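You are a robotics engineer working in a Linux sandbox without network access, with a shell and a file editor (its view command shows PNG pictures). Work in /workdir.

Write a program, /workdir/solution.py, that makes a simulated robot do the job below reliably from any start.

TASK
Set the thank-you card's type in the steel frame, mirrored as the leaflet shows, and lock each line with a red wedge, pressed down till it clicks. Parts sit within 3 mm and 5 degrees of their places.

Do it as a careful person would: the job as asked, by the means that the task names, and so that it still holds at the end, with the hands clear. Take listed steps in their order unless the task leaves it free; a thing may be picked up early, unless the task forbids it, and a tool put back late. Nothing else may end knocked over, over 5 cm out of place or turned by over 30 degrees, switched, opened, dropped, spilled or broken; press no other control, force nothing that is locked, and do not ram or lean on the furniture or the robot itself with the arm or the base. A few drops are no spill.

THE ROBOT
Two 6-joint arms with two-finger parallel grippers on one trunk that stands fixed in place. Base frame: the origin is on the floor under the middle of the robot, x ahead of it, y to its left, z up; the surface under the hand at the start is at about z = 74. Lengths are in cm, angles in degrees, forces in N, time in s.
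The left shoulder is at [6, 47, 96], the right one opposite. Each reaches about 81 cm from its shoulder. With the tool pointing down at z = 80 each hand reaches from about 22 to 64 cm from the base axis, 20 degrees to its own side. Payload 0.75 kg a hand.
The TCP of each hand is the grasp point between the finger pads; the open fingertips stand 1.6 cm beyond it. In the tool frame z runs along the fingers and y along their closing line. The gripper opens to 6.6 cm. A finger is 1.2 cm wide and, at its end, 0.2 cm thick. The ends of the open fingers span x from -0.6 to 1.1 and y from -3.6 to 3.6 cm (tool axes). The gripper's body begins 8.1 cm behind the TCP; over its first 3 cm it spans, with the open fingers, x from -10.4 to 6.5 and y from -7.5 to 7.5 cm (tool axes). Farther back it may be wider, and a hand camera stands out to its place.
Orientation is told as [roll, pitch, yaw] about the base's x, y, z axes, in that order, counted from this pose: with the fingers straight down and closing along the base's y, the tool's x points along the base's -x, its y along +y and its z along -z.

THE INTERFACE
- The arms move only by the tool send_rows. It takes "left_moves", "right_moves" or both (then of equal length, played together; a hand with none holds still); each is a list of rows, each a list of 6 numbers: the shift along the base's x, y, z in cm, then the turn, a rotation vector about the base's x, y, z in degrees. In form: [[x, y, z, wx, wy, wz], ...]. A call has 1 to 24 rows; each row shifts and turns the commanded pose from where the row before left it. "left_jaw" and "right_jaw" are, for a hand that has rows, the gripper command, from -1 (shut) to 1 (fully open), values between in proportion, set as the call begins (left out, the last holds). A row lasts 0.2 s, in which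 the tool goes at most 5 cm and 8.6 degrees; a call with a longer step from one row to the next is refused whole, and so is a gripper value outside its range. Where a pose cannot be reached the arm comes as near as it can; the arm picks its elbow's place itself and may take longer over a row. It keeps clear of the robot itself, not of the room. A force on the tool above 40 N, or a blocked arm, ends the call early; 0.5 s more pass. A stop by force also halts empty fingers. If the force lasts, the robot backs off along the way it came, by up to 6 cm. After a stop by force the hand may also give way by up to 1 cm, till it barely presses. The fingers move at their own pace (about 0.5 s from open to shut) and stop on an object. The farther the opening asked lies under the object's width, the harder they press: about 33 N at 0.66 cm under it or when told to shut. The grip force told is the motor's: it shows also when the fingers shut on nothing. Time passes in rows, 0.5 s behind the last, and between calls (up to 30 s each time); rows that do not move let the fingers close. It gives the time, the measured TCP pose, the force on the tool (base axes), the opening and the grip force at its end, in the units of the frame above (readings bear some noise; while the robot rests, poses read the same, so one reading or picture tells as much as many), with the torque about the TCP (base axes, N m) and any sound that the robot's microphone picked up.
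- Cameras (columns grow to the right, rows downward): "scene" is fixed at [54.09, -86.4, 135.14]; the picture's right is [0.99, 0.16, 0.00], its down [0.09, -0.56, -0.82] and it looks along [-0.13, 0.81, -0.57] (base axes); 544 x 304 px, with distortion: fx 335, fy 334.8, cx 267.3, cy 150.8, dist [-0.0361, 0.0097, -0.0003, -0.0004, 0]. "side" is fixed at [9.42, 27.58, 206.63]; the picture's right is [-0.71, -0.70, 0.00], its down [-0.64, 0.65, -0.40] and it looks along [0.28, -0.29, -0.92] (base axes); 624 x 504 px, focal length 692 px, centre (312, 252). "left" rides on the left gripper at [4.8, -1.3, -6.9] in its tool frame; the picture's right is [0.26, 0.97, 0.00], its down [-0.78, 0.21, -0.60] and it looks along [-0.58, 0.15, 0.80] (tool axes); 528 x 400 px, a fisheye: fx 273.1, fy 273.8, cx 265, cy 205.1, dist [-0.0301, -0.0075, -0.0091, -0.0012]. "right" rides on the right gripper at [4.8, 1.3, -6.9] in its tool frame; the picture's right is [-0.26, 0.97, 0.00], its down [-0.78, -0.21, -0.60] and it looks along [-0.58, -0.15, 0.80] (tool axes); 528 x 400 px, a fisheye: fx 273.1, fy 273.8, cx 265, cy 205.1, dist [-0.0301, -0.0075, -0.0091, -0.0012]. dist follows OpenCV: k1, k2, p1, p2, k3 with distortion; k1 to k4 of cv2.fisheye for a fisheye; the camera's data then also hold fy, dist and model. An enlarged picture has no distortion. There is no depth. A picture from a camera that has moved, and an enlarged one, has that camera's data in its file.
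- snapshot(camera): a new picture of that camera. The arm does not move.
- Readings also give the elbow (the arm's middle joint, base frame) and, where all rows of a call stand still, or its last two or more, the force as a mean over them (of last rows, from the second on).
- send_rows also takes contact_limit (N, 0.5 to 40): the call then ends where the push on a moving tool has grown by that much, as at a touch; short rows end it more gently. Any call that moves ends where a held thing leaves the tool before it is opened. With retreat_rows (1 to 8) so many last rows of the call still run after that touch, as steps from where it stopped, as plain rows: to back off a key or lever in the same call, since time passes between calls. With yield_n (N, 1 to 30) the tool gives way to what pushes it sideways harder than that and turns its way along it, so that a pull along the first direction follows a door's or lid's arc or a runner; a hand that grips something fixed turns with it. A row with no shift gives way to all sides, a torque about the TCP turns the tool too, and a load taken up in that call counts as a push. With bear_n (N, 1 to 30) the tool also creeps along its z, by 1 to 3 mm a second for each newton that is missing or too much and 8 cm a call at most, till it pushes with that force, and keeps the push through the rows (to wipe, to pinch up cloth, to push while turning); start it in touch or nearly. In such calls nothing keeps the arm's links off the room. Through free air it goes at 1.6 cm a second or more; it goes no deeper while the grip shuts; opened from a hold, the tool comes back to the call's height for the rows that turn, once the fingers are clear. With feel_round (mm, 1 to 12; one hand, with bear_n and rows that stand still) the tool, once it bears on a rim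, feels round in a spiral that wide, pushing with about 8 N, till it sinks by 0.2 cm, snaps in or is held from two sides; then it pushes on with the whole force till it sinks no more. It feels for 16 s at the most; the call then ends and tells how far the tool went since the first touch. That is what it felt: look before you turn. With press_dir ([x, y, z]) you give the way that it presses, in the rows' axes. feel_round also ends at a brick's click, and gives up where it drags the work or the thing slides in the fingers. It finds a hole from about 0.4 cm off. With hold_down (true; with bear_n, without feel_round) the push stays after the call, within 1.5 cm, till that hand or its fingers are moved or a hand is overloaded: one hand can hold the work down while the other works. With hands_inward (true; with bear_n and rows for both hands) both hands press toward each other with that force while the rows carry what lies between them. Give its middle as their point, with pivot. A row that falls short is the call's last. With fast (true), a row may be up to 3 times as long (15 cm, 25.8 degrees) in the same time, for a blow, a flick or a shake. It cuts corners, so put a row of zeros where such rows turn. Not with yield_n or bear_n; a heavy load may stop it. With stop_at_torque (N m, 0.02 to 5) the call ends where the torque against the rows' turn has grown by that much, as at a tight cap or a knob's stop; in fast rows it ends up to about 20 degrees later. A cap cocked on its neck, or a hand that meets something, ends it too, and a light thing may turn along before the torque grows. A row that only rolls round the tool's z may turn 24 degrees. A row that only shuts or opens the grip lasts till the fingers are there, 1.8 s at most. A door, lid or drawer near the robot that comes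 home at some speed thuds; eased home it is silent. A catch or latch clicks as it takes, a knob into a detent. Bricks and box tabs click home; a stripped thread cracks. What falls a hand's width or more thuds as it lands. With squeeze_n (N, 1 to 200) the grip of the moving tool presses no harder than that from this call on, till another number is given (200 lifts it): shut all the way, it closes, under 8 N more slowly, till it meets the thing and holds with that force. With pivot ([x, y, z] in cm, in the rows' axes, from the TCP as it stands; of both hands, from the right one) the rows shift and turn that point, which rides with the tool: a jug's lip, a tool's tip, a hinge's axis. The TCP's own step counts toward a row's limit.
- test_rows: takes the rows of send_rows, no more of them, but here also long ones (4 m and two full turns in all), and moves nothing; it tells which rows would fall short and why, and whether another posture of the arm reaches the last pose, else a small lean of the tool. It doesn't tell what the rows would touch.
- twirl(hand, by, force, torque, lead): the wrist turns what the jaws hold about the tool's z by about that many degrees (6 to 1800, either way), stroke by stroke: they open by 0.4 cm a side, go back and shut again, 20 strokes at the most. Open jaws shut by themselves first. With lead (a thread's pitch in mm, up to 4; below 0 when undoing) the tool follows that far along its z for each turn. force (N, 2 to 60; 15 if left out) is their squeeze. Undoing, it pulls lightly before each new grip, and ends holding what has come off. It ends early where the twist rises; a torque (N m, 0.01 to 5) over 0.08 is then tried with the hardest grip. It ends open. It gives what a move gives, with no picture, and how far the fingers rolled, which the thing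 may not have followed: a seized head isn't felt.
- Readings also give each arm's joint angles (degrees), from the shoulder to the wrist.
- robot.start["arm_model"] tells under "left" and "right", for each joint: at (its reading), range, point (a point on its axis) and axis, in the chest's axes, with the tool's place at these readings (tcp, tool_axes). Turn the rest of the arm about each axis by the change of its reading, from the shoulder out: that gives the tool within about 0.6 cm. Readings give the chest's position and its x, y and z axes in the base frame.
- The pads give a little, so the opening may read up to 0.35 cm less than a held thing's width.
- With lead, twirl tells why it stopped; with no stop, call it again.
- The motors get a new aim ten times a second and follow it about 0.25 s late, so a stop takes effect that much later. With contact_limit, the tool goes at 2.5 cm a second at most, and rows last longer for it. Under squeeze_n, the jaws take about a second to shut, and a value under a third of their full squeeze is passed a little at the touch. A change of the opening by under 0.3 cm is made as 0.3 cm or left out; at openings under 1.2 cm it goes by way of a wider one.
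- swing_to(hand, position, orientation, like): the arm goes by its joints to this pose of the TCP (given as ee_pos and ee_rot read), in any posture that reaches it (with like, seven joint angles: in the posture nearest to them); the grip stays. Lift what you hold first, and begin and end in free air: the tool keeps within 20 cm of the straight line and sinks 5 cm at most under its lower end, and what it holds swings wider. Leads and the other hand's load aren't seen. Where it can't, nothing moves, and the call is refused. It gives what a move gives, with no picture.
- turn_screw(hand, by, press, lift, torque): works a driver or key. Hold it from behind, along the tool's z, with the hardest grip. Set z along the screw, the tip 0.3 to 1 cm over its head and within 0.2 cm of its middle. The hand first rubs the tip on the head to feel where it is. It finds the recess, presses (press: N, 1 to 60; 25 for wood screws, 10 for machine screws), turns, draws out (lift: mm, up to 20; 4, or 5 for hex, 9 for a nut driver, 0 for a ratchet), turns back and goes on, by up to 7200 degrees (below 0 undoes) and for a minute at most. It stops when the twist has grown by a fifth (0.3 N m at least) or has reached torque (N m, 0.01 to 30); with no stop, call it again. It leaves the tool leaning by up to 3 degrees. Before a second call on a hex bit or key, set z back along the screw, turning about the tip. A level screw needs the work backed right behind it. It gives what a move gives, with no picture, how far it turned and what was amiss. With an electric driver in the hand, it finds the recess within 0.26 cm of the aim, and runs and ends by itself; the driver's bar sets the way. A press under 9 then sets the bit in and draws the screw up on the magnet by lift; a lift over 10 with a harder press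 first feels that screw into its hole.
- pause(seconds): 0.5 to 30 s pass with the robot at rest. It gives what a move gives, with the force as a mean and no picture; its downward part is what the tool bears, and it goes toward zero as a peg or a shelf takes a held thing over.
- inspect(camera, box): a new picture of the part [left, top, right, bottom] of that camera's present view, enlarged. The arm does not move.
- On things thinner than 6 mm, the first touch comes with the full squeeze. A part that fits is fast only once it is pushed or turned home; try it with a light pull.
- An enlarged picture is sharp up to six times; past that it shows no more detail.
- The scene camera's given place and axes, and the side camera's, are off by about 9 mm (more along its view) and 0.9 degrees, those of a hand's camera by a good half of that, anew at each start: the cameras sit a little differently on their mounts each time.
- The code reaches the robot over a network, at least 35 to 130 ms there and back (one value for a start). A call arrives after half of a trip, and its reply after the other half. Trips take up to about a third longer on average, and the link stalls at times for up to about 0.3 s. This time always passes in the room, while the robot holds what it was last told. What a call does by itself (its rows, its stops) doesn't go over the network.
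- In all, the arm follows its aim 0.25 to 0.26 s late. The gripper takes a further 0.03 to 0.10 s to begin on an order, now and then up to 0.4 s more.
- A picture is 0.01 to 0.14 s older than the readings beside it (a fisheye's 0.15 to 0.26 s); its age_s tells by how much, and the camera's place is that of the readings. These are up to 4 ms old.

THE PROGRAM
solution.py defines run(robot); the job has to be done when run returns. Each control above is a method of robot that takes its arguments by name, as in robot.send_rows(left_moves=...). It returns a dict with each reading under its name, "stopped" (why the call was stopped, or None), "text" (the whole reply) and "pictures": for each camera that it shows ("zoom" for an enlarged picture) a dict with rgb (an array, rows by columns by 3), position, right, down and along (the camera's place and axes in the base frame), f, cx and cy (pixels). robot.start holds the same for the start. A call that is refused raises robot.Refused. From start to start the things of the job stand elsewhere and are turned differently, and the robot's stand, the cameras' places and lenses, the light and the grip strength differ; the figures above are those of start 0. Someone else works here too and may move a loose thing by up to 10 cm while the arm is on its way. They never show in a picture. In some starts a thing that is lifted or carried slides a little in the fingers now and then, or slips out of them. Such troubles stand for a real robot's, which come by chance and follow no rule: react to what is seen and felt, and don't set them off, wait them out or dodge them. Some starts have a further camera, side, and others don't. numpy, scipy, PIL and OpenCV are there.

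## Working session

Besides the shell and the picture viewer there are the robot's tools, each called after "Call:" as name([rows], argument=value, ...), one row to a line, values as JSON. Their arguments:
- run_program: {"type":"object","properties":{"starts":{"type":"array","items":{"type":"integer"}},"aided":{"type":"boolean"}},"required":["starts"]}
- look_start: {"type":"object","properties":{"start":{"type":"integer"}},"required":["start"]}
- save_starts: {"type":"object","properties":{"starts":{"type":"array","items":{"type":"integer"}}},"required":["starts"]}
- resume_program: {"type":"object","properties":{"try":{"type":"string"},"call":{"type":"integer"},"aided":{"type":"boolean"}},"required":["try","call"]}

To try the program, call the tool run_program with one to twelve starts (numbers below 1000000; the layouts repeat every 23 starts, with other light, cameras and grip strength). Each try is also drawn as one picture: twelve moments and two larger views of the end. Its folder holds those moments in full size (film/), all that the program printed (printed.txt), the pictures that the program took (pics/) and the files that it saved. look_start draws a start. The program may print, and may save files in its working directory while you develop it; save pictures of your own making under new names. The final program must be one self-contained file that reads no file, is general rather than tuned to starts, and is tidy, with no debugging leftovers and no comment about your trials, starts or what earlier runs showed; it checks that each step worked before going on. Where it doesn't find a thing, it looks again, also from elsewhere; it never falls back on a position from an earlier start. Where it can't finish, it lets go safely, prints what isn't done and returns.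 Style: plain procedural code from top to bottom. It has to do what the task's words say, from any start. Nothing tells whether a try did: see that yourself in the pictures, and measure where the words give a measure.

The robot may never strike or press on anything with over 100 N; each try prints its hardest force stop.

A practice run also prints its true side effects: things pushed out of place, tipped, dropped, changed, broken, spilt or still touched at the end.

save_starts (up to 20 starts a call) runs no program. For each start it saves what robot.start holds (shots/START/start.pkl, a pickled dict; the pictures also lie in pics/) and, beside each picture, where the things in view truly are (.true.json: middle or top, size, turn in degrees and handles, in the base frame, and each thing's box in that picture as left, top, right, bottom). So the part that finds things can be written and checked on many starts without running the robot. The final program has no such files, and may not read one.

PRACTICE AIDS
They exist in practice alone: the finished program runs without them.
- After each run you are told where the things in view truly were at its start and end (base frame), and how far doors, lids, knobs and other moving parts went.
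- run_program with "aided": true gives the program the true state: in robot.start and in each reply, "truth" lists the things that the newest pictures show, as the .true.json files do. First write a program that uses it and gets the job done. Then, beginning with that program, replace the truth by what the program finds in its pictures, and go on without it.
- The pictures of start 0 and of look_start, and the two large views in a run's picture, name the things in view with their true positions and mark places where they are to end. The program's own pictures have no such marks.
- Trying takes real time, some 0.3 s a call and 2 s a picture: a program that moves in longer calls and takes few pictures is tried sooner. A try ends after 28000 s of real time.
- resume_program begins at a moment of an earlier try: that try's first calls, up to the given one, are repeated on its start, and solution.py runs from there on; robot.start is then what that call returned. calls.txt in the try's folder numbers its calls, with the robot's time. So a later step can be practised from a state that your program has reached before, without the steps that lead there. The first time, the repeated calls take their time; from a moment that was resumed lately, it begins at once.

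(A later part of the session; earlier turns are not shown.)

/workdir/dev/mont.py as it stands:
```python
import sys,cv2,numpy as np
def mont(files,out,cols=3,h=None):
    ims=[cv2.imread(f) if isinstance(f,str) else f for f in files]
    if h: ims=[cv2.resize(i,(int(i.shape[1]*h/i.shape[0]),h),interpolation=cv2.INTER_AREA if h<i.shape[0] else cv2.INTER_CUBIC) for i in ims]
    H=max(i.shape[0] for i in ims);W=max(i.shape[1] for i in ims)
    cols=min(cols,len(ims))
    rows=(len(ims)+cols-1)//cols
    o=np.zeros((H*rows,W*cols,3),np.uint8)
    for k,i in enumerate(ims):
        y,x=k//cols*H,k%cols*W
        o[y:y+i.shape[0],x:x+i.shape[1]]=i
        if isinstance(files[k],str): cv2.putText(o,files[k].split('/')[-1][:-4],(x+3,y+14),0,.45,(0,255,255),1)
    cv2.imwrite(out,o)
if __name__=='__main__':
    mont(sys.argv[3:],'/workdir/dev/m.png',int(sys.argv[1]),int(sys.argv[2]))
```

```bash
cd /workdir && ls && wc -l src/*.py dev/*.py && cat dev/build.py dev/debug_tail.py dev/lib.py && cat /tmp/stop1.py
```

```text
dev
pics
runs
shots
solution.py
src
start0
  105 src/1_geometry.py
   82 src/2_shapes.py
  220 src/3_vision.py
  201 src/4_arms.py
  214 src/5_looking.py
  144 src/6_planning.py
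  230 src/7_skills.py
   58 src/8_run.py
   40 dev/a3.py
   49 dev/a5.py
   27 dev/base.py
    7 dev/build.py
   43 dev/debug_tail.py
   51 dev/fing.py
    6 dev/geo.py
   17 dev/kin.py
   15 dev/lay.py
   14 dev/lib.py
   15 dev/mont.py
   92 dev/vis.py
 1630 total
import glob,sys
s=''.join(open(f).read() for f in sorted(glob.glob('/workdir/src/[0-9]*.py')))
if 'final' in sys.argv: s=''.join(l for l in s.splitlines(True) if not l.rstrip().endswith('#D'))
else:
    s+=open('/workdir/dev/debug_tail.py').read()
    for extra in sys.argv[1:]: s+='\n'+open(extra).read()
compile(s,'solution','exec');open('/workdir/solution.py','w').write(s);print(len(s.splitlines()),'lines')


import pickle, time, traceback
np.set_printoptions(precision=2, suppress=True, linewidth=200)
DBG = {"views": [], "calls": [], "t0": time.time(), "truth": {}, "lines": []}
def say(*a):
    line = "%4.0f #%d v%d " % (link["reading"]["time"], len(DBG["calls"]), len(DBG["views"]) - 1) + " ".join("%.2f" % x if isinstance(x, (float, np.floating)) else str(x) for x in a)
    DBG["lines"].append(line)
def note_view(view):
    view["index"] = len(DBG["views"])
    d = {k: view[k] for k in ("f", "fy", "cx", "cy", "dist", "camera", "tool", "joints", "hand")}
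    d.update(png=cv2.imencode(".png", DBG["pic"])[1], colour=arms[view["hand"]]["colour"], mount=arms[view["hand"]]["mount"], opening=opening_now(view["hand"]), held=arms[view["hand"]]["held"], fits=[], truth=DBG.get("seen"), call=len(DBG["calls"]),
             loose=dict(loose), seated=dict(seated), frame=world.get("frame"))
    DBG["views"].append(d)
def note_fit(view, name, where, share, hidden=None):
    DBG["views"][view["index"]]["fits"].append((name, where, share, np.packbits(view["hidden"] if hidden is None else hidden)))
def report(tag, frame, name):
    say("  ", tag, difference(inv(frame) @ tool_now("right") @ arms["right"]["held"][1], place_of(name)), link["reading"]["right_contact_force"])
def check_truth():
    for n, p in loose.items():
        t = DBG["truth"].get(n.lower())
        say("  part", n, p[:3, 3], heading(p), "" if t is None else (p[:2, 3] - t["centre"][:2], t["yaw"]))
class Spy:
    def __init__(self, robot): self.robot = robot; self.start = robot.start; self.Refused = robot.Refused
    def __getattr__(self, name):
        def call(**kw):
            r = getattr(self.robot, name)(**kw)
            if name == "snapshot":
                DBG["pic"] = r["pictures"][kw["camera"]]["rgb"]; DBG["seen"] = r.get("truth")
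                try:
                    for t in (r.get("truth") or []): DBG["truth"][t["name"].replace("letter ", "").replace(" block", "")] = t
                except Exception: pass
            DBG["calls"].append((name, kw, {k: v for k, v in r.items() if k not in ("pictures", "truth", "arm_model")}, {h: (a["aim"], a["trail"]) for h, a in arms.items()}))
            return r
        return call
_run = run
def run(robot):
    try: _run(Spy(robot))
    except Exception: DBG["lines"].append(traceback.format_exc()); print(traceback.format_exc()[-600:])
    finally:
        open("log.txt", "w").write("\n".join(DBG["lines"]) + "\n")
        pickle.dump({k: DBG[k] for k in ("views", "calls")}, open("log.pkl", "wb"))
        print("calls", len(DBG["calls"]), "views", len(DBG["views"]), "real %.0f" % (time.time() - DBG["t0"]), "sim", link["reading"]["time"], "troubles", sum("TROUBLE" in l for l in DBG["lines"]))
import glob,pickle,sys,time,json
sys.path.insert(0,'/workdir/dev')
from mont import mont
for _f in sorted(glob.glob('/workdir/src/[0-9]*.py')): exec(compile(open(_f).read(),_f,'exec'))
np.set_printoptions(precision=2,suppress=True,linewidth=200)
def draw(view,items,z=2,crop=None):
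    im=cv2.resize(np.uint8(np.clip(view['rgb'],0,255))[...,::-1],None,fx=z,fy=z,interpolation=cv2.INTER_CUBIC)
    for it in items:
        shape,where=it[:2];hidden=it[2] if len(it)>2 else view['hidden']
        rows,P,uv,n,g=outline(view,shape,where,hidden)
        if len(rows):
            off,st=nearest_edges(view,uv,n,shape[rows,12].astype(int),2)
            for u,o,s in zip(uv,off,st): cv2.circle(im,tuple(np.round(((u+.5)*z-.5)*8).astype(int)),8,(0,255,255) if abs(o)<1.1 and s>5 else (255,0,255),-1,cv2.LINE_AA,3)
    return im if crop is None else im[int(crop[1]*z):int(crop[3]*z),int(crop[0]*z):int(crop[2]*z)]
def dock_pose(): raise Trouble("stop")
```

```bash
cd /workdir && cat src/1_geometry.py src/2_shapes.py
```

```text
"""Sets the type of the thank-you card in the printing frame and locks each line with a wedge.

The hand cameras are the only eyes: every thing is found by fitting the outline of its shape to
their pictures. Lengths are in cm, angles in degrees, and a pose is a 4 x 4 matrix.
"""
import itertools

import cv2
import numpy as np
from numpy.linalg import inv, norm
from scipy.optimize import least_squares
from scipy.spatial.transform import Rotation

# ------------------------------------------------------------------------------ the job

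TABLE = 74.0

# A part's axes: x along the line of type, y to the head of its glyph, z up from its foot.
PART_LENGTH = 3.6
BLOCK_HEIGHT, FACE_HEIGHT = 2.0, 2.3
WEDGE_HEIGHT, WEDGE_FOOT, WEDGE_TAPER = 2.8, 1.5, 1.4
WIDTH = {"T": 2.6, "H": 3.0, "A": 3.1, "N": 2.9, "K": 2.8, "flower": 3.0, "Y": 2.8, "O": 3.0,
         "U": 2.7, "heart": 3.0, "L": 2.4, "E": 2.5, "wedge 1": 2.2, "wedge 2": 2.2}
WEDGES = ("wedge 1", "wedge 2")
SYMMETRIC = ("H", "N", "O", "flower") + WEDGES

# The frame's axes: x along the slots to where the lines begin, y to the handle, z up from its foot.
FRAME_LENGTH, FRAME_DEPTH, FRAME_HEIGHT, FLOOR, RAIL = 20.0, 12.56, 1.6, 0.8, 1.6
SLOT_LENGTH, SLOT_WIDTH = 16.8, 3.68
LINES = {2.84: ("T", "H", "A", "N", "K", "wedge 1"),
         -2.84: ("flower", "Y", "O", "U", "heart", "wedge 2")}

# The mirrored glyphs as seen from above: strokes by their points, and discs as (x, y, radius).
STROKE = 0.24
ARC = np.radians(np.arange(0, 361, 20))
STROKES = {
    "T": [[(-.8, 1.2), (.8, 1.2)], [(0, 1.2), (0, -1.2)]],
    "H": [[(-1, 1.2), (-1, -1.2)], [(1, 1.2), (1, -1.2)], [(-1, 0), (1, 0)]],
    "A": [[(-1.05, -1.2), (0, 1.2), (1.05, -1.2)], [(-.7, -.48), (.7, -.48)]],
    "N": [[(-.95, 1.2), (-.95, -1.2), (.95, 1.2), (.95, -1.2)]],
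    "K": [[(.9, 1.2), (.9, -1.2)], [(-.9, 1.2), (.9, -.25)], [(.3, .2), (-.9, -1.2)]],
    "Y": [[(-.9, 1.2), (0, -.05), (.9, 1.2)], [(0, -.05), (0, -1.2)]],
    "O": [[(np.cos(a), 1.2 * np.sin(a)) for a in ARC]],
    "U": [[(.85, 1.2), *((.85 * np.cos(a), -.35 - .85 * np.sin(a)) for a in ARC[:10]), (-.85, 1.2)]],
    "L": [[(.7, 1.2), (.7, -1.2), (-.7, -1.2)]],
    "E": [[(-.75, 1.2), (.75, 1.2), (.75, -1.2), (-.75, -1.2)], [(.75, 0), (-.45, 0)]],
}
DISCS = {
    "flower": [(0, 0, .3), *((.87 * np.cos(a), .87 * np.sin(a), .38) for a in ARC[::3])],
    "heart": [(side * .53 * t, -1.25 + 1.73 * t, .62 * t) for side in (-1, 1) for t in np.linspace(.05, 1, 30)],
}

# ------------------------------------------------------------------------------ poses


def pose(shift=(0, 0, 0), turn=(0, 0, 0)):
    """The pose with this position and rotation vector."""
    result = np.eye(4)
    result[:3, :3] = cv2.Rodrigues(np.radians(turn, dtype=float))[0]
    result[:3, 3] = shift
    return result


def spin(x=0.0, y=0.0, z=0.0):
    return pose(turn=(x, y, z))


def apply(matrix, points):
    return np.asarray(points) @ matrix[:3, :3].T + matrix[:3, 3]


def difference(new, old):
    """The shift and the rotation vector, both in the outer axes, that lead from old to new."""
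    turn = Rotation.from_matrix(new[:3, :3] @ old[:3, :3].T).as_rotvec(degrees=True)
    return np.r_[new[:3, 3] - old[:3, 3], turn]


def moved(old, step):
    """The inverse of difference."""
    result = pose(turn=step[3:]) @ old
    result[:3, 3] = old[:3, 3] + step[:3]
    return result


def raised(old, height):
    return pose((0, 0, height)) @ old


def heading(matrix):
    return np.degrees(np.arctan2(matrix[1, 0] - matrix[0, 1], matrix[0, 0] + matrix[1, 1]))


def lean(matrix):
    return np.degrees(np.arccos(np.clip(matrix[2, 2], -1, 1)))


def distance(a, b):
    """How far two poses lie apart as seen from above."""
    return norm(a[:2, 3] - b[:2, 3])


def on_table(x, y, yaw=0.0):
    return pose((x, y, TABLE), (0, 0, yaw))


# ------------------------------------------------------------------------------ shapes
# A shape is a table of points on its edges. Each row holds the point, the edge's direction, the
# normals of the two faces that meet there, and the mix of colours in which the shape stands out.

WARM, DARK, STEEL, RED = range(4)
MIXES = np.float32([[1, -.6, -.4], [-.5, -.5, 0], [0, -1.5, .7], [.8, -1.2, .4]])


def loft(lower, upper, mix, hollow=False, step=0.25):
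    """The edges of the convex body, or hollow, between two rings of corners."""
    lower, upper = np.array(lower, float), np.array(upper, float)
    middle = np.r_[lower, upper].mean(0)

    def normal(a, b, c):
        n = np.cross(b - a, c - a)
        return n / norm(n) * np.sign(n @ (a - middle))

    sides = [normal(lower[i - 1], lower[i], upper[i]) * (-1 if hollow else 1) for i in range(len(lower))]
    edges = [(ring[i - 1], ring[i], normal(*ring[:3]), side)
             for ring in (lower, upper) for i, side in enumerate(sides)]
    if not hollow:
        edges += [(lower[i - 1], upper[i - 1], sides[i - 1], side) for i, side in enumerate(sides)]
    rows = []
    for a, b, first, second in edges:
        count = max(1, round(norm(b - a) / step))
        for t in (np.arange(count) + .5) / count:
            rows.append([*(a + t * (b - a)), *(b - a) / norm(b - a), *first, *second, mix])
    return np.array(rows)


def rectangle(width, length, z, x=0.0, y=0.0):
    return [(x + i * width / 2, y + j * length / 2, z) for i, j in ((-1, -1), (1, -1), (1, 1), (-1, 1))]


def glyph_picture(name):
    """The glyph at 100 pixels to the cm, with y growing downward."""
    picture = np.zeros((501, 501), np.uint8)
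    for line in STROKES.get(name, ()):
        cv2.polylines(picture, [np.int32(np.round(np.array(line) * 100 + 250))], False, 1, round(200 * STROKE))
    for x, y, radius in DISCS.get(name, ()):
        cv2.circle(picture, (round(100 * x + 250), round(100 * y + 250)), round(100 * radius), 1, -1)
    return picture


def glyph_edges(name):
    picture = glyph_picture(name)
    soft = cv2.GaussianBlur(np.float32(picture), (0, 0), 3)
    down, across = np.gradient(soft)
    rows = []
    for contour in cv2.findContours(picture, cv2.RETR_LIST, cv2.CHAIN_APPROX_NONE)[0]:
        for u, v in contour[::25, 0]:
            out = -np.array([across[v, u], down[v, u], 0]) / (np.hypot(across[v, u], down[v, u]) + 1e-9)
            rows.append([u / 100 - 2.5, v / 100 - 2.5, FACE_HEIGHT, -out[1], out[0], 0, 0, 0, 1,
                         *(out / 100 - (0, 0, 1)), RED if name == "heart" else DARK])
    return np.array(rows)


def part_corners(name):
    """The part's two end faces."""
    half, foot = WIDTH[name] / 2, WEDGE_FOOT / 2
    profile = [(half, 0), (half, BLOCK_HEIGHT)]
    if name in WEDGES:
        profile = [(foot, 0), (half, WEDGE_TAPER), (half, WEDGE_HEIGHT)]
    profile += [(-x, z) for x, z in profile[::-1]]
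    return [[(x, side * PART_LENGTH / 2, z) for x, z in profile] for side in (-1, 1)]


def finger_corners(opening, side, z):
    """A finger's cross-section in the tool's axes; its tip is at z = 1.6."""
    back = 1.6 - z
    thickness = .18 + .335 * back
    return rectangle(1 + .555 * back, thickness, z, .15 - .075 * back,
                     side * (opening / 2 + .097 * back + thickness / 2))


SHAPES = {name: loft(*part_corners(name), RED) if name in WEDGES
          else np.r_[loft(*part_corners(name), WARM), glyph_edges(name)] for name in WIDTH}
FRAME_SHAPE = np.concatenate(
    [loft(*(rectangle(FRAME_LENGTH, FRAME_DEPTH, z) for z in (FLOOR, FRAME_HEIGHT)), STEEL, step=.4)]
    + [loft(*(rectangle(SLOT_LENGTH, SLOT_WIDTH, z, y=y) for z in (FLOOR, FRAME_HEIGHT)), STEEL, True, .4)
       for y in LINES])
```

```bash
cd /workdir && cat src/3_vision.py
```

```text
# ------------------------------------------------------------------------------ fitting outlines
# A view is a hand camera's picture, with "camera" (its pose), "mixes" and "hidden" added.


def project(view, points):
    """The fisheye's pixels for points in the camera's axes."""
    off_axis = np.hypot(points[..., 0], points[..., 1]) + 1e-9
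    angle = np.minimum(np.arctan2(off_axis, points[..., 2]), 1.25)
    scale = angle * np.polyval([*view["dist"][::-1], 1], angle ** 2) / off_axis
    return points[..., :2] * scale[..., None] * (view["f"], view["fy"]) + (view["cx"], view["cy"])


def pixels(view, points):
    return project(view, apply(inv(view["camera"]), points))


def sample(image, where, outside=0):
    where = np.float32(where)
    return cv2.remap(image, where[..., 0], where[..., 1], cv2.INTER_LINEAR, borderValue=outside)


def cover(view, corners, margin=3):
    """The pixels that a convex body takes up."""
    ends = np.reshape(corners, (-1, 3))
    points = np.concatenate([(1 - t) * ends[:, None] + t * ends for t in (0, .25, .5)]).reshape(-1, 3)
    hull = cv2.convexHull(np.int32(np.round(pixels(view, points))))
    mask = cv2.fillConvexPoly(np.zeros(view["rgb"].shape[:2], np.uint8), hull, 1)
    return cv2.dilate(mask, np.ones((2 * margin + 1,) * 2, np.uint8)) > 0


def outline(view, shape, where, hidden):
    """The shape's rows on its visible outline: their points, pixels, outward directions in the
    picture, and how many pixels each goes outward for a shift of the point."""
    camera = view["camera"]
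    points = apply(where, shape[:, :3])
    rays = (points - camera[:3, 3]) @ where[:3, :3]
    rows = np.flatnonzero(((shape[:, 6:9] * rays).sum(1) < 0) != ((shape[:, 9:12] * rays).sum(1) < 0))
    nudged = pixels(view, points[rows, None] + 1e-3 * np.r_[np.zeros((1, 3)), np.eye(3)])
    spots, slopes = nudged[:, 0], (nudged[:, 1:] - nudged[:, :1]) * 1e3
    along = np.einsum("ni,nij->nj", shape[rows, 3:6] @ where[:3, :3].T, slopes)
    outward = along[:, ::-1] * (1, -1) / (norm(along, axis=1, keepdims=True) + 1e-9)
    gain = np.einsum("nij,nj->ni", slopes, outward)
    sign = np.sign((gain * ((shape[rows, 6:9] + shape[rows, 9:12]) @ where[:3, :3].T)).sum(1, keepdims=True))
    u, v = np.clip(np.round(spots).astype(int), 0, np.array(hidden.shape[::-1]) - 1).T
    seen = ~hidden[v, u]
    return rows[seen], points[rows][seen], spots[seen], (outward * sign)[seen], (gain * sign)[seen]


def nearest_edges(view, spots, outward, mix, reach):
    """How far outward of each spot the best edge lies, and how strong it is."""
    steps = np.arange(-reach - 1.5, reach + 1.6, .5)
    each = np.arange(len(spots))
    profile = sample(view["mixes"], spots[:, None] + steps[:, None] * outward[:, None])[each, :, mix]
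    drop, steps = profile[:, :-4] - profile[:, 4:], steps[3:-3]
    before, here, after = drop[:, :-2], drop[:, 1:-1], drop[:, 2:]
    peaks = here * ((here >= before) & (here >= after))
    best = np.argmax(np.minimum(peaks, 25 + peaks / 4) * (1 - .5 * (steps / reach) ** 2), 1)
    before, here, after = before[each, best], here[each, best], after[each, best]
    shift = .25 * (before - after) / np.minimum(before - 2 * here + after, -1e-6)
    return steps[best] + np.clip(shift, -.5, .5), peaks[each, best]


def fit(view, shape, guess, doubt, hidden=None, reaches=(8, 6, 4, 3, 2, 2)):
    """The pose near the guess at which the shape's outline lies on the picture's edges, and the
    share of the outline that does. doubt tells how far each of the six figures may be off."""
    hidden = view["hidden"] if hidden is None else hidden
    stiffness = np.diag(4 / np.square(doubt))
    where = guess
    for reach in reaches:
        rows, points, spots, outward, gain = outline(view, shape, where, hidden)
        if len(rows) < 20:
            return guess, 0.0
        offsets, strength = nearest_edges(view, spots, outward, shape[rows, 12].astype(int), reach)
        slopes = np.c_[gain, np.radians(np.cross(points - where[:3, 3], gain))]
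        strayed, step = difference(where, guess), np.zeros(6)
        for spread in (.6, .4, .3, .3):
            weight = np.clip((strength - 3) / 15, 0, 1) / (1 + ((offsets - slopes @ step) / (spread * reach)) ** 2) ** 2
            step = np.linalg.solve(slopes.T @ (slopes * weight[:, None]) + stiffness,
                                   slopes.T @ (weight * offsets) - stiffness @ strayed)
        where = moved(where, step)
    return where, np.mean((strength > 5) / (1 + ((offsets - slopes @ step) / 1.1) ** 4))


def best_fit(view, shape, guesses, doubt, enough=.85, **options):
    """The best fit from several guesses; the first that is good enough ends the search."""
    best = None, -1
    for guess in guesses:
        best = max(best, fit(view, shape, guess, doubt, **options), key=lambda result: result[1])
        if best[1] >= enough:
            break
    return best


def around(guess, *choices):
    """The guess moved by every mix of these choices for the six figures, the nearest first."""
    steps = sorted(itertools.product(*choices, *[(0,)] * (6 - len(choices))), key=np.count_nonzero)
    return [moved(guess, np.array(step, float)) for step in steps]


# ------------------------------------------------------------------------------ finding things

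CELL = 0.2
GRID = np.stack(np.meshgrid(np.arange(18, 84, CELL), np.arange(-64, 52, CELL), indexing="ij"), -1)
STANDING = (2, 2, .6, .2, .2, 20)


def ramp(values, low, high):
    return np.clip((values - low) / (high - low), 0, 1)


def colour_maps(view):
    """How much each pixel looks like wood, a wedge, the table and steel."""
    red, green, blue = np.moveaxis(view["rgb"], 2, 0)
    warmth = (red - green) / (red + 20)
    greenness = (green - np.maximum(red, blue)) / (green + 20)
    return np.stack([ramp(red - blue, 18, 45) * ramp(warmth, .02, .1) * ramp(warmth, .46, .36),
                     ramp(warmth, .36, .46),
                     ramp(greenness, .03, .06) * ramp(green - blue, 6, 14),
                     ramp(green, 115, 85) * ramp(np.abs(red - blue) + np.abs(green - blue), 45, 25)], -1)


def from_above(view, image, height, limit=50):
    """The image laid on the grid at this height over the table; unseen cells are not numbers."""
    points = np.dstack([GRID, np.full(GRID.shape[:2], TABLE + height)])
    rays = points - view["camera"][:3, 3]
    where = pixels(view, points)
    result = sample(image, where)
    steep = -rays[..., 2] > norm(rays[..., :2], axis=2) / np.tan(np.radians(limit))
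    result[(sample(np.float32(view["hidden"]), where, 1) > 0) | ~steep] = np.nan
    return result


def stencil(picture, yaw, scale, size):
    """A picture with that many pixels to the cm, turned by yaw and laid on grid cells."""
    offsets = (np.arange(size) - size // 2) * CELL
    points = np.stack(np.meshgrid(offsets, offsets, indexing="ij"), -1) @ spin(z=yaw)[:2, :2]
    soft = cv2.GaussianBlur(np.float32(picture), (0, 0), scale * CELL / 2.5)
    return sample(soft, points * scale + len(picture) // 2)


def block_stencils():
    """For each block and yaw, the cells of its top and the pattern of bare wood on them."""
    labels, tops, patterns = [], [], []
    for name in (name for name in WIDTH if name not in WEDGES):
        glyph = glyph_picture(name)[2::4, 2::4]
        face = np.zeros_like(glyph)
        half = round(12.5 * WIDTH[name]) - 2
        face[20:105, 62 - half:63 + half] = 1
        for yaw in range(0, 180 if name in SYMMETRIC else 360, 10):
            top, wood = stencil(face, yaw, 25, 23).ravel(), 1 - stencil(glyph, yaw, 25, 23).ravel()
            top /= top.sum()
            wood -= top @ wood
            labels.append((name, yaw))
            tops.append(top)
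            patterns.append(top * wood / np.sqrt(top @ wood ** 2))
    return labels, np.array(tops).T, np.array(patterns).T


STENCIL_LABELS, STENCIL_TOPS, STENCIL_PATTERNS = block_stencils()


def find_blocks(view, colours):
    """The upright blocks in view, as (score, name, pose)."""
    light = np.minimum(.8 * view["rgb"][..., 0], view["rgb"][..., 1]) * (.3 + .7 * colours[..., 0])
    above = from_above(view, np.dstack([colours[..., :2], light]), FACE_HEIGHT - .05)
    whole = cv2.erode(np.uint8(~np.isnan(above[..., 0])), np.ones((15, 15), np.uint8), borderValue=0) > 0
    above = np.nan_to_num(above)
    cells = np.argwhere(whole & (cv2.blur(above[..., 0], (13, 13)) > .3))
    windows = np.lib.stride_tricks.sliding_window_view(np.pad(above[..., 2], 11), (23, 23))
    windows = windows[cells[:, 0], cells[:, 1]].reshape(len(cells), 23 * 23)
    spread = np.sqrt(np.maximum(windows ** 2 @ STENCIL_TOPS - (windows @ STENCIL_TOPS) ** 2, 100))
    scores = windows @ STENCIL_PATTERNS / spread
    red_middle = cv2.blur(above[..., 1], (5, 5))[cells[:, 0], cells[:, 1]] > .35
    scores *= red_middle[:, None] == [name == "heart" for name, _ in STENCIL_LABELS]
    found = []
    while len(cells) and scores.max() > .62:
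        near = norm(cells - cells[scores.max(1).argmax()], axis=1) * CELL
        local, tried = scores[near < .9], {}
        for index in np.argsort(-local.max(0))[:12]:
            name, yaw = STENCIL_LABELS[index]
            if len(tried) < 4 and not any(name == other and abs((yaw - at + 180) % 360 - 180) < 25 for other, at in tried):
                spot = GRID[tuple(cells[near < .9][local[:, index].argmax()])]
                where, share = fit(view, SHAPES[name], on_table(*spot, yaw), STANDING, reaches=(4, 3, 3, 2, 2))
                tried[name, yaw] = share, local[:, index].max(), name, where
        share, match, name, where = max(tried.values(), key=lambda entry: entry[0] + entry[1])
        if share > .65 and share + match > 1.45:
            found.append((share + match, name, where))
        cells, scores = cells[near > 2], scores[near > 2]
    return found


def find_wedges(view, colours):
    """The upright wedges in view, as (score, pose)."""
    red = from_above(view, np.ascontiguousarray(colours[..., 1]), WEDGE_HEIGHT / 2)
    count, _, stats, middles = cv2.connectedComponentsWithStats(np.uint8(np.nan_to_num(red) > .5))
    found = []
    for area, (j, i) in zip(stats[1:, 4] * CELL ** 2, middles[1:]):
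        if 5.5 < area < 28:
            guesses = [on_table(*GRID[round(i), round(j)], yaw) for yaw in range(0, 180, 20)]
            where, share = best_fit(view, SHAPES[WEDGES[0]], guesses, STANDING, enough=.95)
            if share > .75:
                found.append((share, where))
    return found


def find_frame(view):
    """The frame's pose from one picture alone, and the share of its outline that fits."""
    above = np.nan_to_num(from_above(view, colour_maps(view), FRAME_HEIGHT, 60))
    steel = cv2.resize(above[..., 3] - .5 * above[..., 2], None, fx=.5, fy=.5, interpolation=cv2.INTER_AREA)
    plan = np.zeros((301, 301), np.float32)
    for depth, length, y, value in ((FRAME_DEPTH + 3, FRAME_LENGTH + 3, 0, -1), (FRAME_DEPTH, FRAME_LENGTH, 0, 1),
                                    *((SLOT_WIDTH, SLOT_LENGTH, y, -.5) for y in LINES)):
        cv2.fillConvexPoly(plan, np.int32(np.array(rectangle(length, depth, 0, y=y))[:, :2] * 10 + 150), value)
    matches = {yaw: cv2.filter2D(steel, -1, stencil(plan, yaw, 20, 73)) for yaw in range(-180, 0, 6)}
    yaw = max(matches, key=lambda key: matches[key].max())
    i, j = np.unravel_index(matches[yaw].argmax(), steel.shape)
    guesses = around(on_table(*GRID[2 * i, 2 * j], yaw), (0, .8, -.8), (0, .8, -.8), (0, 1.5, -1.5))
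    return best_fit(view, FRAME_SHAPE, guesses, (2, 2, 2, 4, 4, 6), reaches=(10, 8, 6, 5, 4, 3, 2, 2))
```

```bash
cd /workdir && cat src/4_arms.py src/5_looking.py
```

```text
# ------------------------------------------------------------------------------ the arms

SHOULDER = {"left": np.array([6, 47, 96.0]), "right": np.array([6, -47, 96.0])}
UPPER_ARM, UPPER_ARM_BEND, FOREARM, WRIST_TO_TCP = 30.594, 11.31, 30.0, 20.0
JOINT_LOW = np.array([-120, -40, 14, -120, 8, -168])
JOINT_HIGH = np.array([120, 68.5, 150, 120, 120, 168])
# How far each joint trails its command because of friction.
JOINT_TRAIL = np.array([.25, .75, .33, .1, .15, .33])
FULL_OPENING = 6.6

link = {}      # the robot and its newest readings
arms = {}      # per hand: its calibration, its camera's mount and colour, what it holds
world = {}     # where the frame is and was, and where the table is bare
loose = {}     # the poses of the parts that are not in the frame
seated = {}    # the poses, in the frame's axes, of the parts that are


class Trouble(Exception):
    """A step did not work."""


def forward(hand, q):
    turned = pose(SHOULDER[hand], (0, 0, q[0]))
    elbow = apply(turned @ spin(y=q[1] + UPPER_ARM_BEND), (0, 0, UPPER_ARM))
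    forearm = pose(elbow) @ spin(z=q[0]) @ spin(y=q[1] + q[2]) @ pose((0, 0, FOREARM), (0, 0, q[3]))
    return forearm @ spin(y=q[4]) @ pose((0, 0, WRIST_TO_TCP), (0, 0, q[5]))


def backward(hand, tool):
    """The joint angles for this pose; out of reach, those of the stretched arm."""
    wrist = apply(tool, (0, 0, -WRIST_TO_TCP)) - SHOULDER[hand]
    span = norm(wrist)
    base, slope = np.degrees([np.arctan2(wrist[1], wrist[0]), np.arccos(wrist[2] / span)])
    upper, fore = (np.degrees(np.arccos(min(1, (a * a + span * span - b * b) / (2 * a * span))))
                   for a, b in ((UPPER_ARM, FOREARM), (FOREARM, UPPER_ARM)))
    shoulder = slope - upper - UPPER_ARM_BEND
    rest = (spin(z=base) @ spin(y=slope + fore)).T @ tool
    return np.array([base, shoulder, slope + fore - shoulder, *np.degrees([
        np.arctan2(rest[1, 2], rest[0, 2]), np.arccos(np.clip(rest[2, 2], -1, 1)), np.arctan2(rest[2, 1], -rest[2, 0])])])


def true_tool(hand, q, errors=None):
    """Where the tool truly is at these readings. errors: six joint offsets, the arm's shift,
    and the fingers' shift and turn on the wrist."""
    errors = arms[hand]["errors"] if errors is None else errors
    return pose(errors[6:9]) @ forward(hand, q + errors[:6]) @ pose(errors[9:12], errors[12:])


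def joints_for(hand, tool):
    """The inverse of true_tool."""
    errors = arms[hand]["errors"]
    return backward(hand, pose(-errors[6:9]) @ tool @ inv(pose(errors[9:12], errors[12:]))) - errors[:6]


def strain(hand, tool):
    """Nothing for an easy pose, more near the joints' limits, infinite beyond them."""
    q = joints_for(hand, tool)
    if (q < JOINT_LOW).any() or (q > JOINT_HIGH).any():
        return np.inf
    return max(0, q[1] - 60) / 6 + max(0, abs(q[5]) - 155) / 10 + max(0, abs(q[3]) - 60) / 30


def read_tool(hand):
    reading = link["reading"]
    tool = pose(reading[hand + "_ee_pos"])
    tool[:3, :3] = Rotation.from_euler("xyz", reading[hand + "_ee_rot"], degrees=True).as_matrix()
    return tool @ spin(y=180)


def joints_now(hand):
    return backward(hand, read_tool(hand))


def tool_now(hand):
    return true_tool(hand, joints_now(hand))


def opening_now(hand):
    return link["reading"][hand + "_gripper_width"]


def send(hand, rows, **options):
    """Plays the rows, and keeps the readings and whether a click was heard."""
    for first in range(0, len(rows), 24):
        chunk = [[float(value) for value in row] for row in rows[first:first + 24]]
        link["reading"] = link["robot"].send_rows(**{hand + "_moves": chunk}, **options)
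        link["clicked"] |= "click" in link["reading"]["text"].lower()
        if link["reading"]["stopped"]:
            arms[hand].update(aim=joints_now(hand), trail=np.zeros(6))
            raise Trouble(f"the {hand} arm was stopped ({link['reading']['stopped']})")


def follow(hand, path, touching=False, rest=0, **options):
    """Goes through these joint angles, leading each joint by what it trails.

    In free air the arm is then taken to be where it reads, so the next move makes up for what
    this one missed. While touching, the aim is kept, and what lies between them is a push."""
    arm = arms[hand]
    rows = []
    for q in path:
        before = forward(hand, arm["aim"] + JOINT_TRAIL * arm["trail"])
        arm.update(trail=np.clip(arm["trail"] + (q - arm["aim"]) / .1, -1, 1), aim=q)
        step = difference(forward(hand, q + JOINT_TRAIL * arm["trail"]), before)
        count = int(max(norm(step[:3]) / 4.9, norm(step[3:]) / 8.5)) + 1
        rows += [step / count] * count
    send(hand, rows + [np.zeros(6)] * rest, **options)
    if not touching:
        arm["aim"] = joints_now(hand)


def straight(hand, goals, pace=1.5):
    """Joint angles along straight lines through these poses, pace cm apart."""
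    path, last = [], true_tool(hand, arms[hand]["aim"])
    for goal in goals:
        step = difference(goal, last)
        count = int(max(norm(step[:3]) / pace, norm(step[3:]) / (4 * pace))) + 1
        path += [joints_for(hand, moved(last, step * (k + 1) / count)) for k in range(count)]
        last = goal
    return path


def glide(hand, *goals, pace=1.5, **options):
    follow(hand, straight(hand, goals, pace), **options)


def settle(hand, goal, within=.2, degrees=.7, tries=4):
    """Corrects the tool's pose in small steps, and tells how far off it stays."""
    for _ in range(tries):
        miss = difference(goal, tool_now(hand))
        if norm(miss[:3]) < within and norm(miss[3:]) < degrees:
            break
        glide(hand, goal, rest=1)
    return norm(difference(goal, tool_now(hand))[:3])


def relax(hand):
    """Takes the push away without moving."""
    arm = arms[hand]
    step = difference(read_tool(hand), forward(hand, arm["aim"] + JOINT_TRAIL * arm["trail"]))
    send(hand, [step / 2] * 2)
    arm.update(aim=joints_now(hand), trail=np.zeros(6))


def jaw(hand, opening):
    """The option of send_rows that sets this opening."""
    arms[hand]["opening"] = opening
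    return {hand + "_jaw": float(np.clip(2 * opening / FULL_OPENING - 1, -1, 1))}


def set_jaw(hand, opening):
    send(hand, [np.zeros(6)] * 3, **jaw(hand, opening))


def hand_points(hand, opening):
    """Spheres that outline the hand, in the tool's axes: middles and radii."""
    fingers = [corner for z in (1.6, .7, -.4, -1.8, -3.4, -5) for side in (-1, 1)
               for corner in finger_corners(opening, side, z)]
    body = [(x, y, -8.1) for x in (-3, 3) for y in (-7.5, -4, 0, 4, 7.5)]
    body += [(x, y, z) for x, z in ((-7, -8.1), (-10.4, -8.1), (-10.4, -11)) for y in (-3, 0, 3)]
    camera = (5.5, 1.4 if hand == "right" else -1.4, -7.9)
    return np.array([*fingers, *body, camera]), np.r_[np.zeros(len(fingers)), np.full(len(body), .4), 1.9]


def lowest(hand, tool):
    """How high over the table the hand and what it holds are."""
    points, radii = hand_points(hand, FULL_OPENING)
    heights = apply(tool, points)[:, 2] - radii
    if arms[hand]["held"]:
        name, grip = arms[hand]["held"]
        heights = np.r_[heights, apply(tool @ grip, np.reshape(part_corners(name), (-1, 3)))[:, 2]]
    return heights.min() - TABLE


def travel(hand, goal, **options):
    """Goes up, over everything on the table, and down to the goal."""
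    other = "left" if hand == "right" else "right"
    if not arms[other]["parked"]:
        park(other)
    arms[hand]["parked"] = False
    cross(hand, goal, **options)


def cross(hand, goal, **options):
    def clear(tool):
        return raised(tool, max(0, 4.8 - lowest(hand, tool)))

    start = true_tool(hand, arms[hand]["aim"])
    path = straight(hand, [clear(start)])
    first, last = path[-1], joints_for(hand, clear(goal))
    pace = 3 if arms[hand]["held"] else 4
    count = int(max(distance(start, goal) / pace, np.abs(last - first).max() / 7)) + 2
    for share in np.linspace(0, 1, count + 1)[1:]:
        path.append(joints_for(hand, clear(true_tool(hand, first + share * (last - first)))))
    follow(hand, path + [(path[-1] + joints_for(hand, goal)) / 2, joints_for(hand, goal)], **options)


def park(hand):
    cross(hand, pose((36, SHOULDER[hand][1] * .85, TABLE + 20), (0, 180, 0)))
    arms[hand]["parked"] = True


# ------------------------------------------------------------------------------ looking

TABLE_COLOUR = (140, 155, 125)
GAZE = np.array([-.35, 0, .94])
HELD = (.4, .4, .4, 2, 2, 2)
NEAR = (.5, .5, .3, .5, .5, 2)


def prepare(hand, picture, camera):
    rgb = np.float32(picture["rgb"] * arms[hand]["colour"])
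    rows, columns = np.indices(rgb.shape[:2])
    hidden = np.hypot(columns - picture["cx"], rows - picture["cy"]) > .93 * picture["f"]
    hidden[:4] = hidden[-4:] = hidden[:, :4] = hidden[:, -4:] = True
    return dict(picture, rgb=rgb, mixes=cv2.GaussianBlur(rgb @ MIXES.T, (0, 0), .7), camera=camera, hidden=hidden)


def look(hand):
    """A new view from this hand, once it has come to rest, with the fingers marked as hidden."""
    link["reading"] = link["robot"].pause(seconds=.6)
    view = prepare(hand, link["robot"].snapshot(camera=hand)["pictures"][hand], arms[hand]["mount"])
    view["rim"] = view["hidden"].copy()
    for side in (-1, 1):
        view["hidden"] |= cover(view, [finger_corners(opening_now(hand), side, z) for z in (1.6, -5.5)])
    view.update(hand=hand, joints=joints_now(hand), tool=tool_now(hand))
    view["camera"] = view["tool"] @ arms[hand]["mount"]
    note_view(view)  #D
    return view


def viewpoint(hand, point, away=27, swing=0, twist=0, tilt=10):
    """A tool pose that shows this point of the table, tilted outward as far as it has to be."""
    offset = np.asarray(point) - SHOULDER[hand][:2]
    bearing = np.degrees(np.arctan2(offset[1], offset[0]))
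    for more in range(0, 45, 5):
        tool = spin(z=bearing + swing) @ spin(y=180 - tilt - more) @ spin(z=twist)
        tool[:3, 3] = (*point, TABLE) - apply(tool, arms[hand]["mount"][:3, 3] + away * GAZE)
        if strain(hand, tool) < .7 and lowest(hand, tool) > 6:
            return tool
    return None


def meet_arm(hand):
    """Sets up an arm's record from the start's readings."""
    picture = link["robot"].start["pictures"][hand]
    camera = pose(picture["position"])
    camera[:3, :3] = Rotation.from_matrix(np.array([picture[key] for key in ("right", "down", "along")]).T).as_matrix()
    arms[hand] = {"errors": np.zeros(15), "mount": inv(read_tool(hand)) @ camera, "colour": np.ones(3),
                  "aim": joints_now(hand), "trail": np.zeros(6), "held": None, "parked": False}


def find_mount(hand):
    """Finds the camera's colour cast from the table, and its true place from the fingertips."""
    arm = arms[hand]
    tips = np.concatenate([loft(*(finger_corners(FULL_OPENING, side, z) for z in (1.6, -2.4)), DARK, step=.15)
                           for side in (-1, 1)])
    guesses = [pose(arm["mount"][:3, :3] @ guess[:3, 3])
               for guess in around(np.eye(4), (0, .6, -.6), (0, .6, -.6), (0, 1.3, -1.3))]
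    for x, y in ((32, .6), (40, .75), (34, .3)):
        cross(hand, viewpoint(hand, (x, y * SHOULDER[hand][1]), 18), **jaw(hand, FULL_OPENING))
        arm["colour"] = np.ones(3)
        picture = look(hand)
        arm["colour"] = TABLE_COLOUR / np.median(picture["rgb"][20:130, 120:400], (0, 1))
        where, share = best_fit(prepare(hand, picture, arm["mount"]), tips[tips[:, 2] > -2.3], guesses,
                                (1, 1, 1, .4, .4, .4), .9, reaches=(16, 12, 8, 6, 4, 3, 2, 2))
        say("mount", hand, share, difference(where, np.eye(4)))  #D
        if share > .75:
            arm["mount"] = inv(where) @ arm["mount"]
            return
    raise Trouble(f"the {hand} camera does not show the fingertips")


def solve_errors(sightings):
    """Finds the arms' errors and the frame's pose that agree best with all sightings of it."""
    usual = np.tile([2, 1, 1, 4, 2, 4, .4, .4, .6, .15, .15, .15, .4, .4, .1], 2)

    def misses(figures):
        errors = dict(zip(arms, figures[3:].reshape(2, 15)))
        result = [figures[3:] / usual]
        for view, frame_from_tool in sightings:
            seen = true_tool(view["hand"], view["joints"], errors[view["hand"]]) @ frame_from_tool
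            result.append(difference(seen, on_table(*figures[:3])) / (.12, .12, .15, .4, .4, .25))
        return np.concatenate(result)

    start = np.r_[world["frame"][:2, 3], heading(world["frame"]), *(arm["errors"] for arm in arms.values())]
    figures = least_squares(misses, start, loss="soft_l1", max_nfev=25).x
    world["frame"] = on_table(*figures[:3])
    for arm, errors in zip(arms.values(), figures[3:].reshape(2, 15)):
        arm["errors"] = errors
    link["misses"] = misses(figures)[30:].reshape(-1, 6) * (.12, .12, .15, .4, .4, .25)  #D


def refresh(view):
    view["tool"] = true_tool(view["hand"], view["joints"])
    view["camera"] = view["tool"] @ arms[view["hand"]]["mount"]


def calibrate():
    """Finds the frame, and looks at it from many postures to learn where the tools truly are."""
    for point in itertools.product((52, 38, 64), (-8, -28, 8)):
        tool = viewpoint("right", point, 33)
        if tool is not None:
            travel("right", tool)
            world["frame"], share = find_frame(look("right"))
            say("frame", share, world["frame"][:3, 3], heading(world["frame"]))  #D
            if share > .6:
                break
    else:
        raise Trouble("the frame was not found")
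    sightings = []
    postures = ((27, 0, 0, 10), (21, 25, 0, 25), (21, -25, -50, 15), (22, 0, 60, 20), (24, 0, 120, 25), (22, 0, -110, 25))
    for hand, inward in (("right", 1), ("left", -1)):
        for away, swing, twist, tilt in postures:
            tool = viewpoint(hand, world["frame"][:2, 3], away, inward * swing, inward * twist, tilt)
            if tool is None:
                continue
            travel(hand, tool)
            view = look(hand)
            guesses = around(world["frame"], (0, .7, -.7), (0, .7, -.7))
            where, share = max(find_frame(view), best_fit(view, FRAME_SHAPE, guesses, (2, 2, 2, 3, 3, 4)),
                               key=lambda result: result[1])
            where, share = fit(view, FRAME_SHAPE, where, (2, 2, 2, 4, 4, 4), reaches=(4, 3, 2, 2))
            note_fit(view, "frame", where, share)  #D
            if share > .65 and abs(heading(inv(where) @ world["frame"])) < 30:
                sightings.append((view, inv(view["tool"]) @ where))
                solve_errors(sightings)
        if sum(view["hand"] == hand for view, _ in sightings) < 2:
            raise Trouble(f"the {hand} camera shows the frame too poorly")
    say("calibrated", len(sightings), world["frame"][:3, 3], heading(world["frame"]), "\n", link["misses"], "\n", arms["left"]["errors"], "\n", arms["right"]["errors"])  #D
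    for view, _ in sightings:
        refresh(view)
        scan(view)


def in_frame(where):
    x, y, _ = apply(inv(world["frame"]), where[:3, 3])
    return abs(x) < FRAME_LENGTH / 2 and abs(y) < FRAME_DEPTH / 2


def scan(view):
    """Notes the loose parts and the bare table that this view shows."""
    colours = colour_maps(view)
    world["bare"] |= from_above(view, colours, 0, 55)[..., 2] > .5
    held = [arm["held"][0] for arm in arms.values() if arm["held"]]
    found = find_blocks(view, colours)
    for score, where in find_wedges(view, colours):
        free = [name for name in WEDGES if name not in seated and name not in held]
        gaps = {name: distance(loose[name], where) if name in loose else 12 for name in free}
        if gaps and not in_frame(where):
            name = min(gaps, key=gaps.get)
            loose[name] = where
    for _, name, where in sorted(found, key=lambda entry: entry[0]):
        if name not in held and name not in seated and not in_frame(where):
            for other in [other for other in loose if distance(loose[other], where) < 1.5]:
                del loose[other]
            loose[name] = where


def search(names, near=None):
    """Looks over the table, from near a given place outward, until these parts are found."""
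    points = list(itertools.product((32, 46, 58, 68), range(-50, 41, 15)))
    while points and any(name not in loose for name in names):
        if near is None:
            point = max(points, key=lambda p: unseen(p))
        else:
            point = min(points, key=lambda p: norm(p - near[:2, 3]))
        points.remove(point)
        hand = "left" if point[1] > 0 else "right"
        tool = viewpoint(hand, point, 24)
        if tool is not None:
            travel(hand, tool, **jaw(hand, FULL_OPENING))
            scan(look(hand))
    missing = [name for name in names if name not in loose]
    if missing:
        raise Trouble("not found: " + ", ".join(missing))


def unseen(point):
    return (~world["bare"][norm(GRID - point, axis=2) < 8]).mean() - distance(on_table(*point), world["frame"]) / 100


def body(name, where):
    return apply(where, np.reshape(part_corners(name), (-1, 3)))


def measure_held(view):
    """Finds how the part sits in the fingers, and marks it as hiding what is behind it."""
    arm = arms[view["hand"]]
    name, grip = arm["held"]
    slid = [view["tool"] @ guess for guess in around(grip, (0, .4, -.4), (0,), (0, .5, -.4), (0,), (0, 15, -15))]
    where, share = best_fit(view, SHAPES[name], slid, HELD, .8, hidden=view["rim"], reaches=(10, 8, 6, 4, 3, 2, 2))
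    note_fit(view, name, where, share, view["rim"])  #D
    say("held", name, share, difference(inv(view["tool"]) @ where, grip))  #D
    if share < .55:
        raise Trouble(f"{name} is not seen in the fingers")
    arm["held"] = name, inv(view["tool"]) @ where
    view["hidden"] |= cover(view, body(name, where))
    return where


def measure_frame(view, doubt=NEAR, slack=.5):
    """Finds the frame anew, near where it was."""
    hidden = view["hidden"].copy()
    for name, where in seated.items():
        hidden |= cover(view, body(name, world["frame"] @ where), 5)
    guesses = around(world["frame"], (0, slack, -slack), (0, slack, -slack))
    where, share = best_fit(view, FRAME_SHAPE, guesses, doubt, .75, hidden=hidden, reaches=(10, 8, 6, 4, 3, 2, 2))
    note_fit(view, "frame", where, share, hidden)  #D
    say("frame", share, difference(where, world["frame"]))  #D
    if share < .5:
        raise Trouble("the frame is not where it was")
    world["frame"] = on_table(*where[:2, 3], heading(where))
    return where
```

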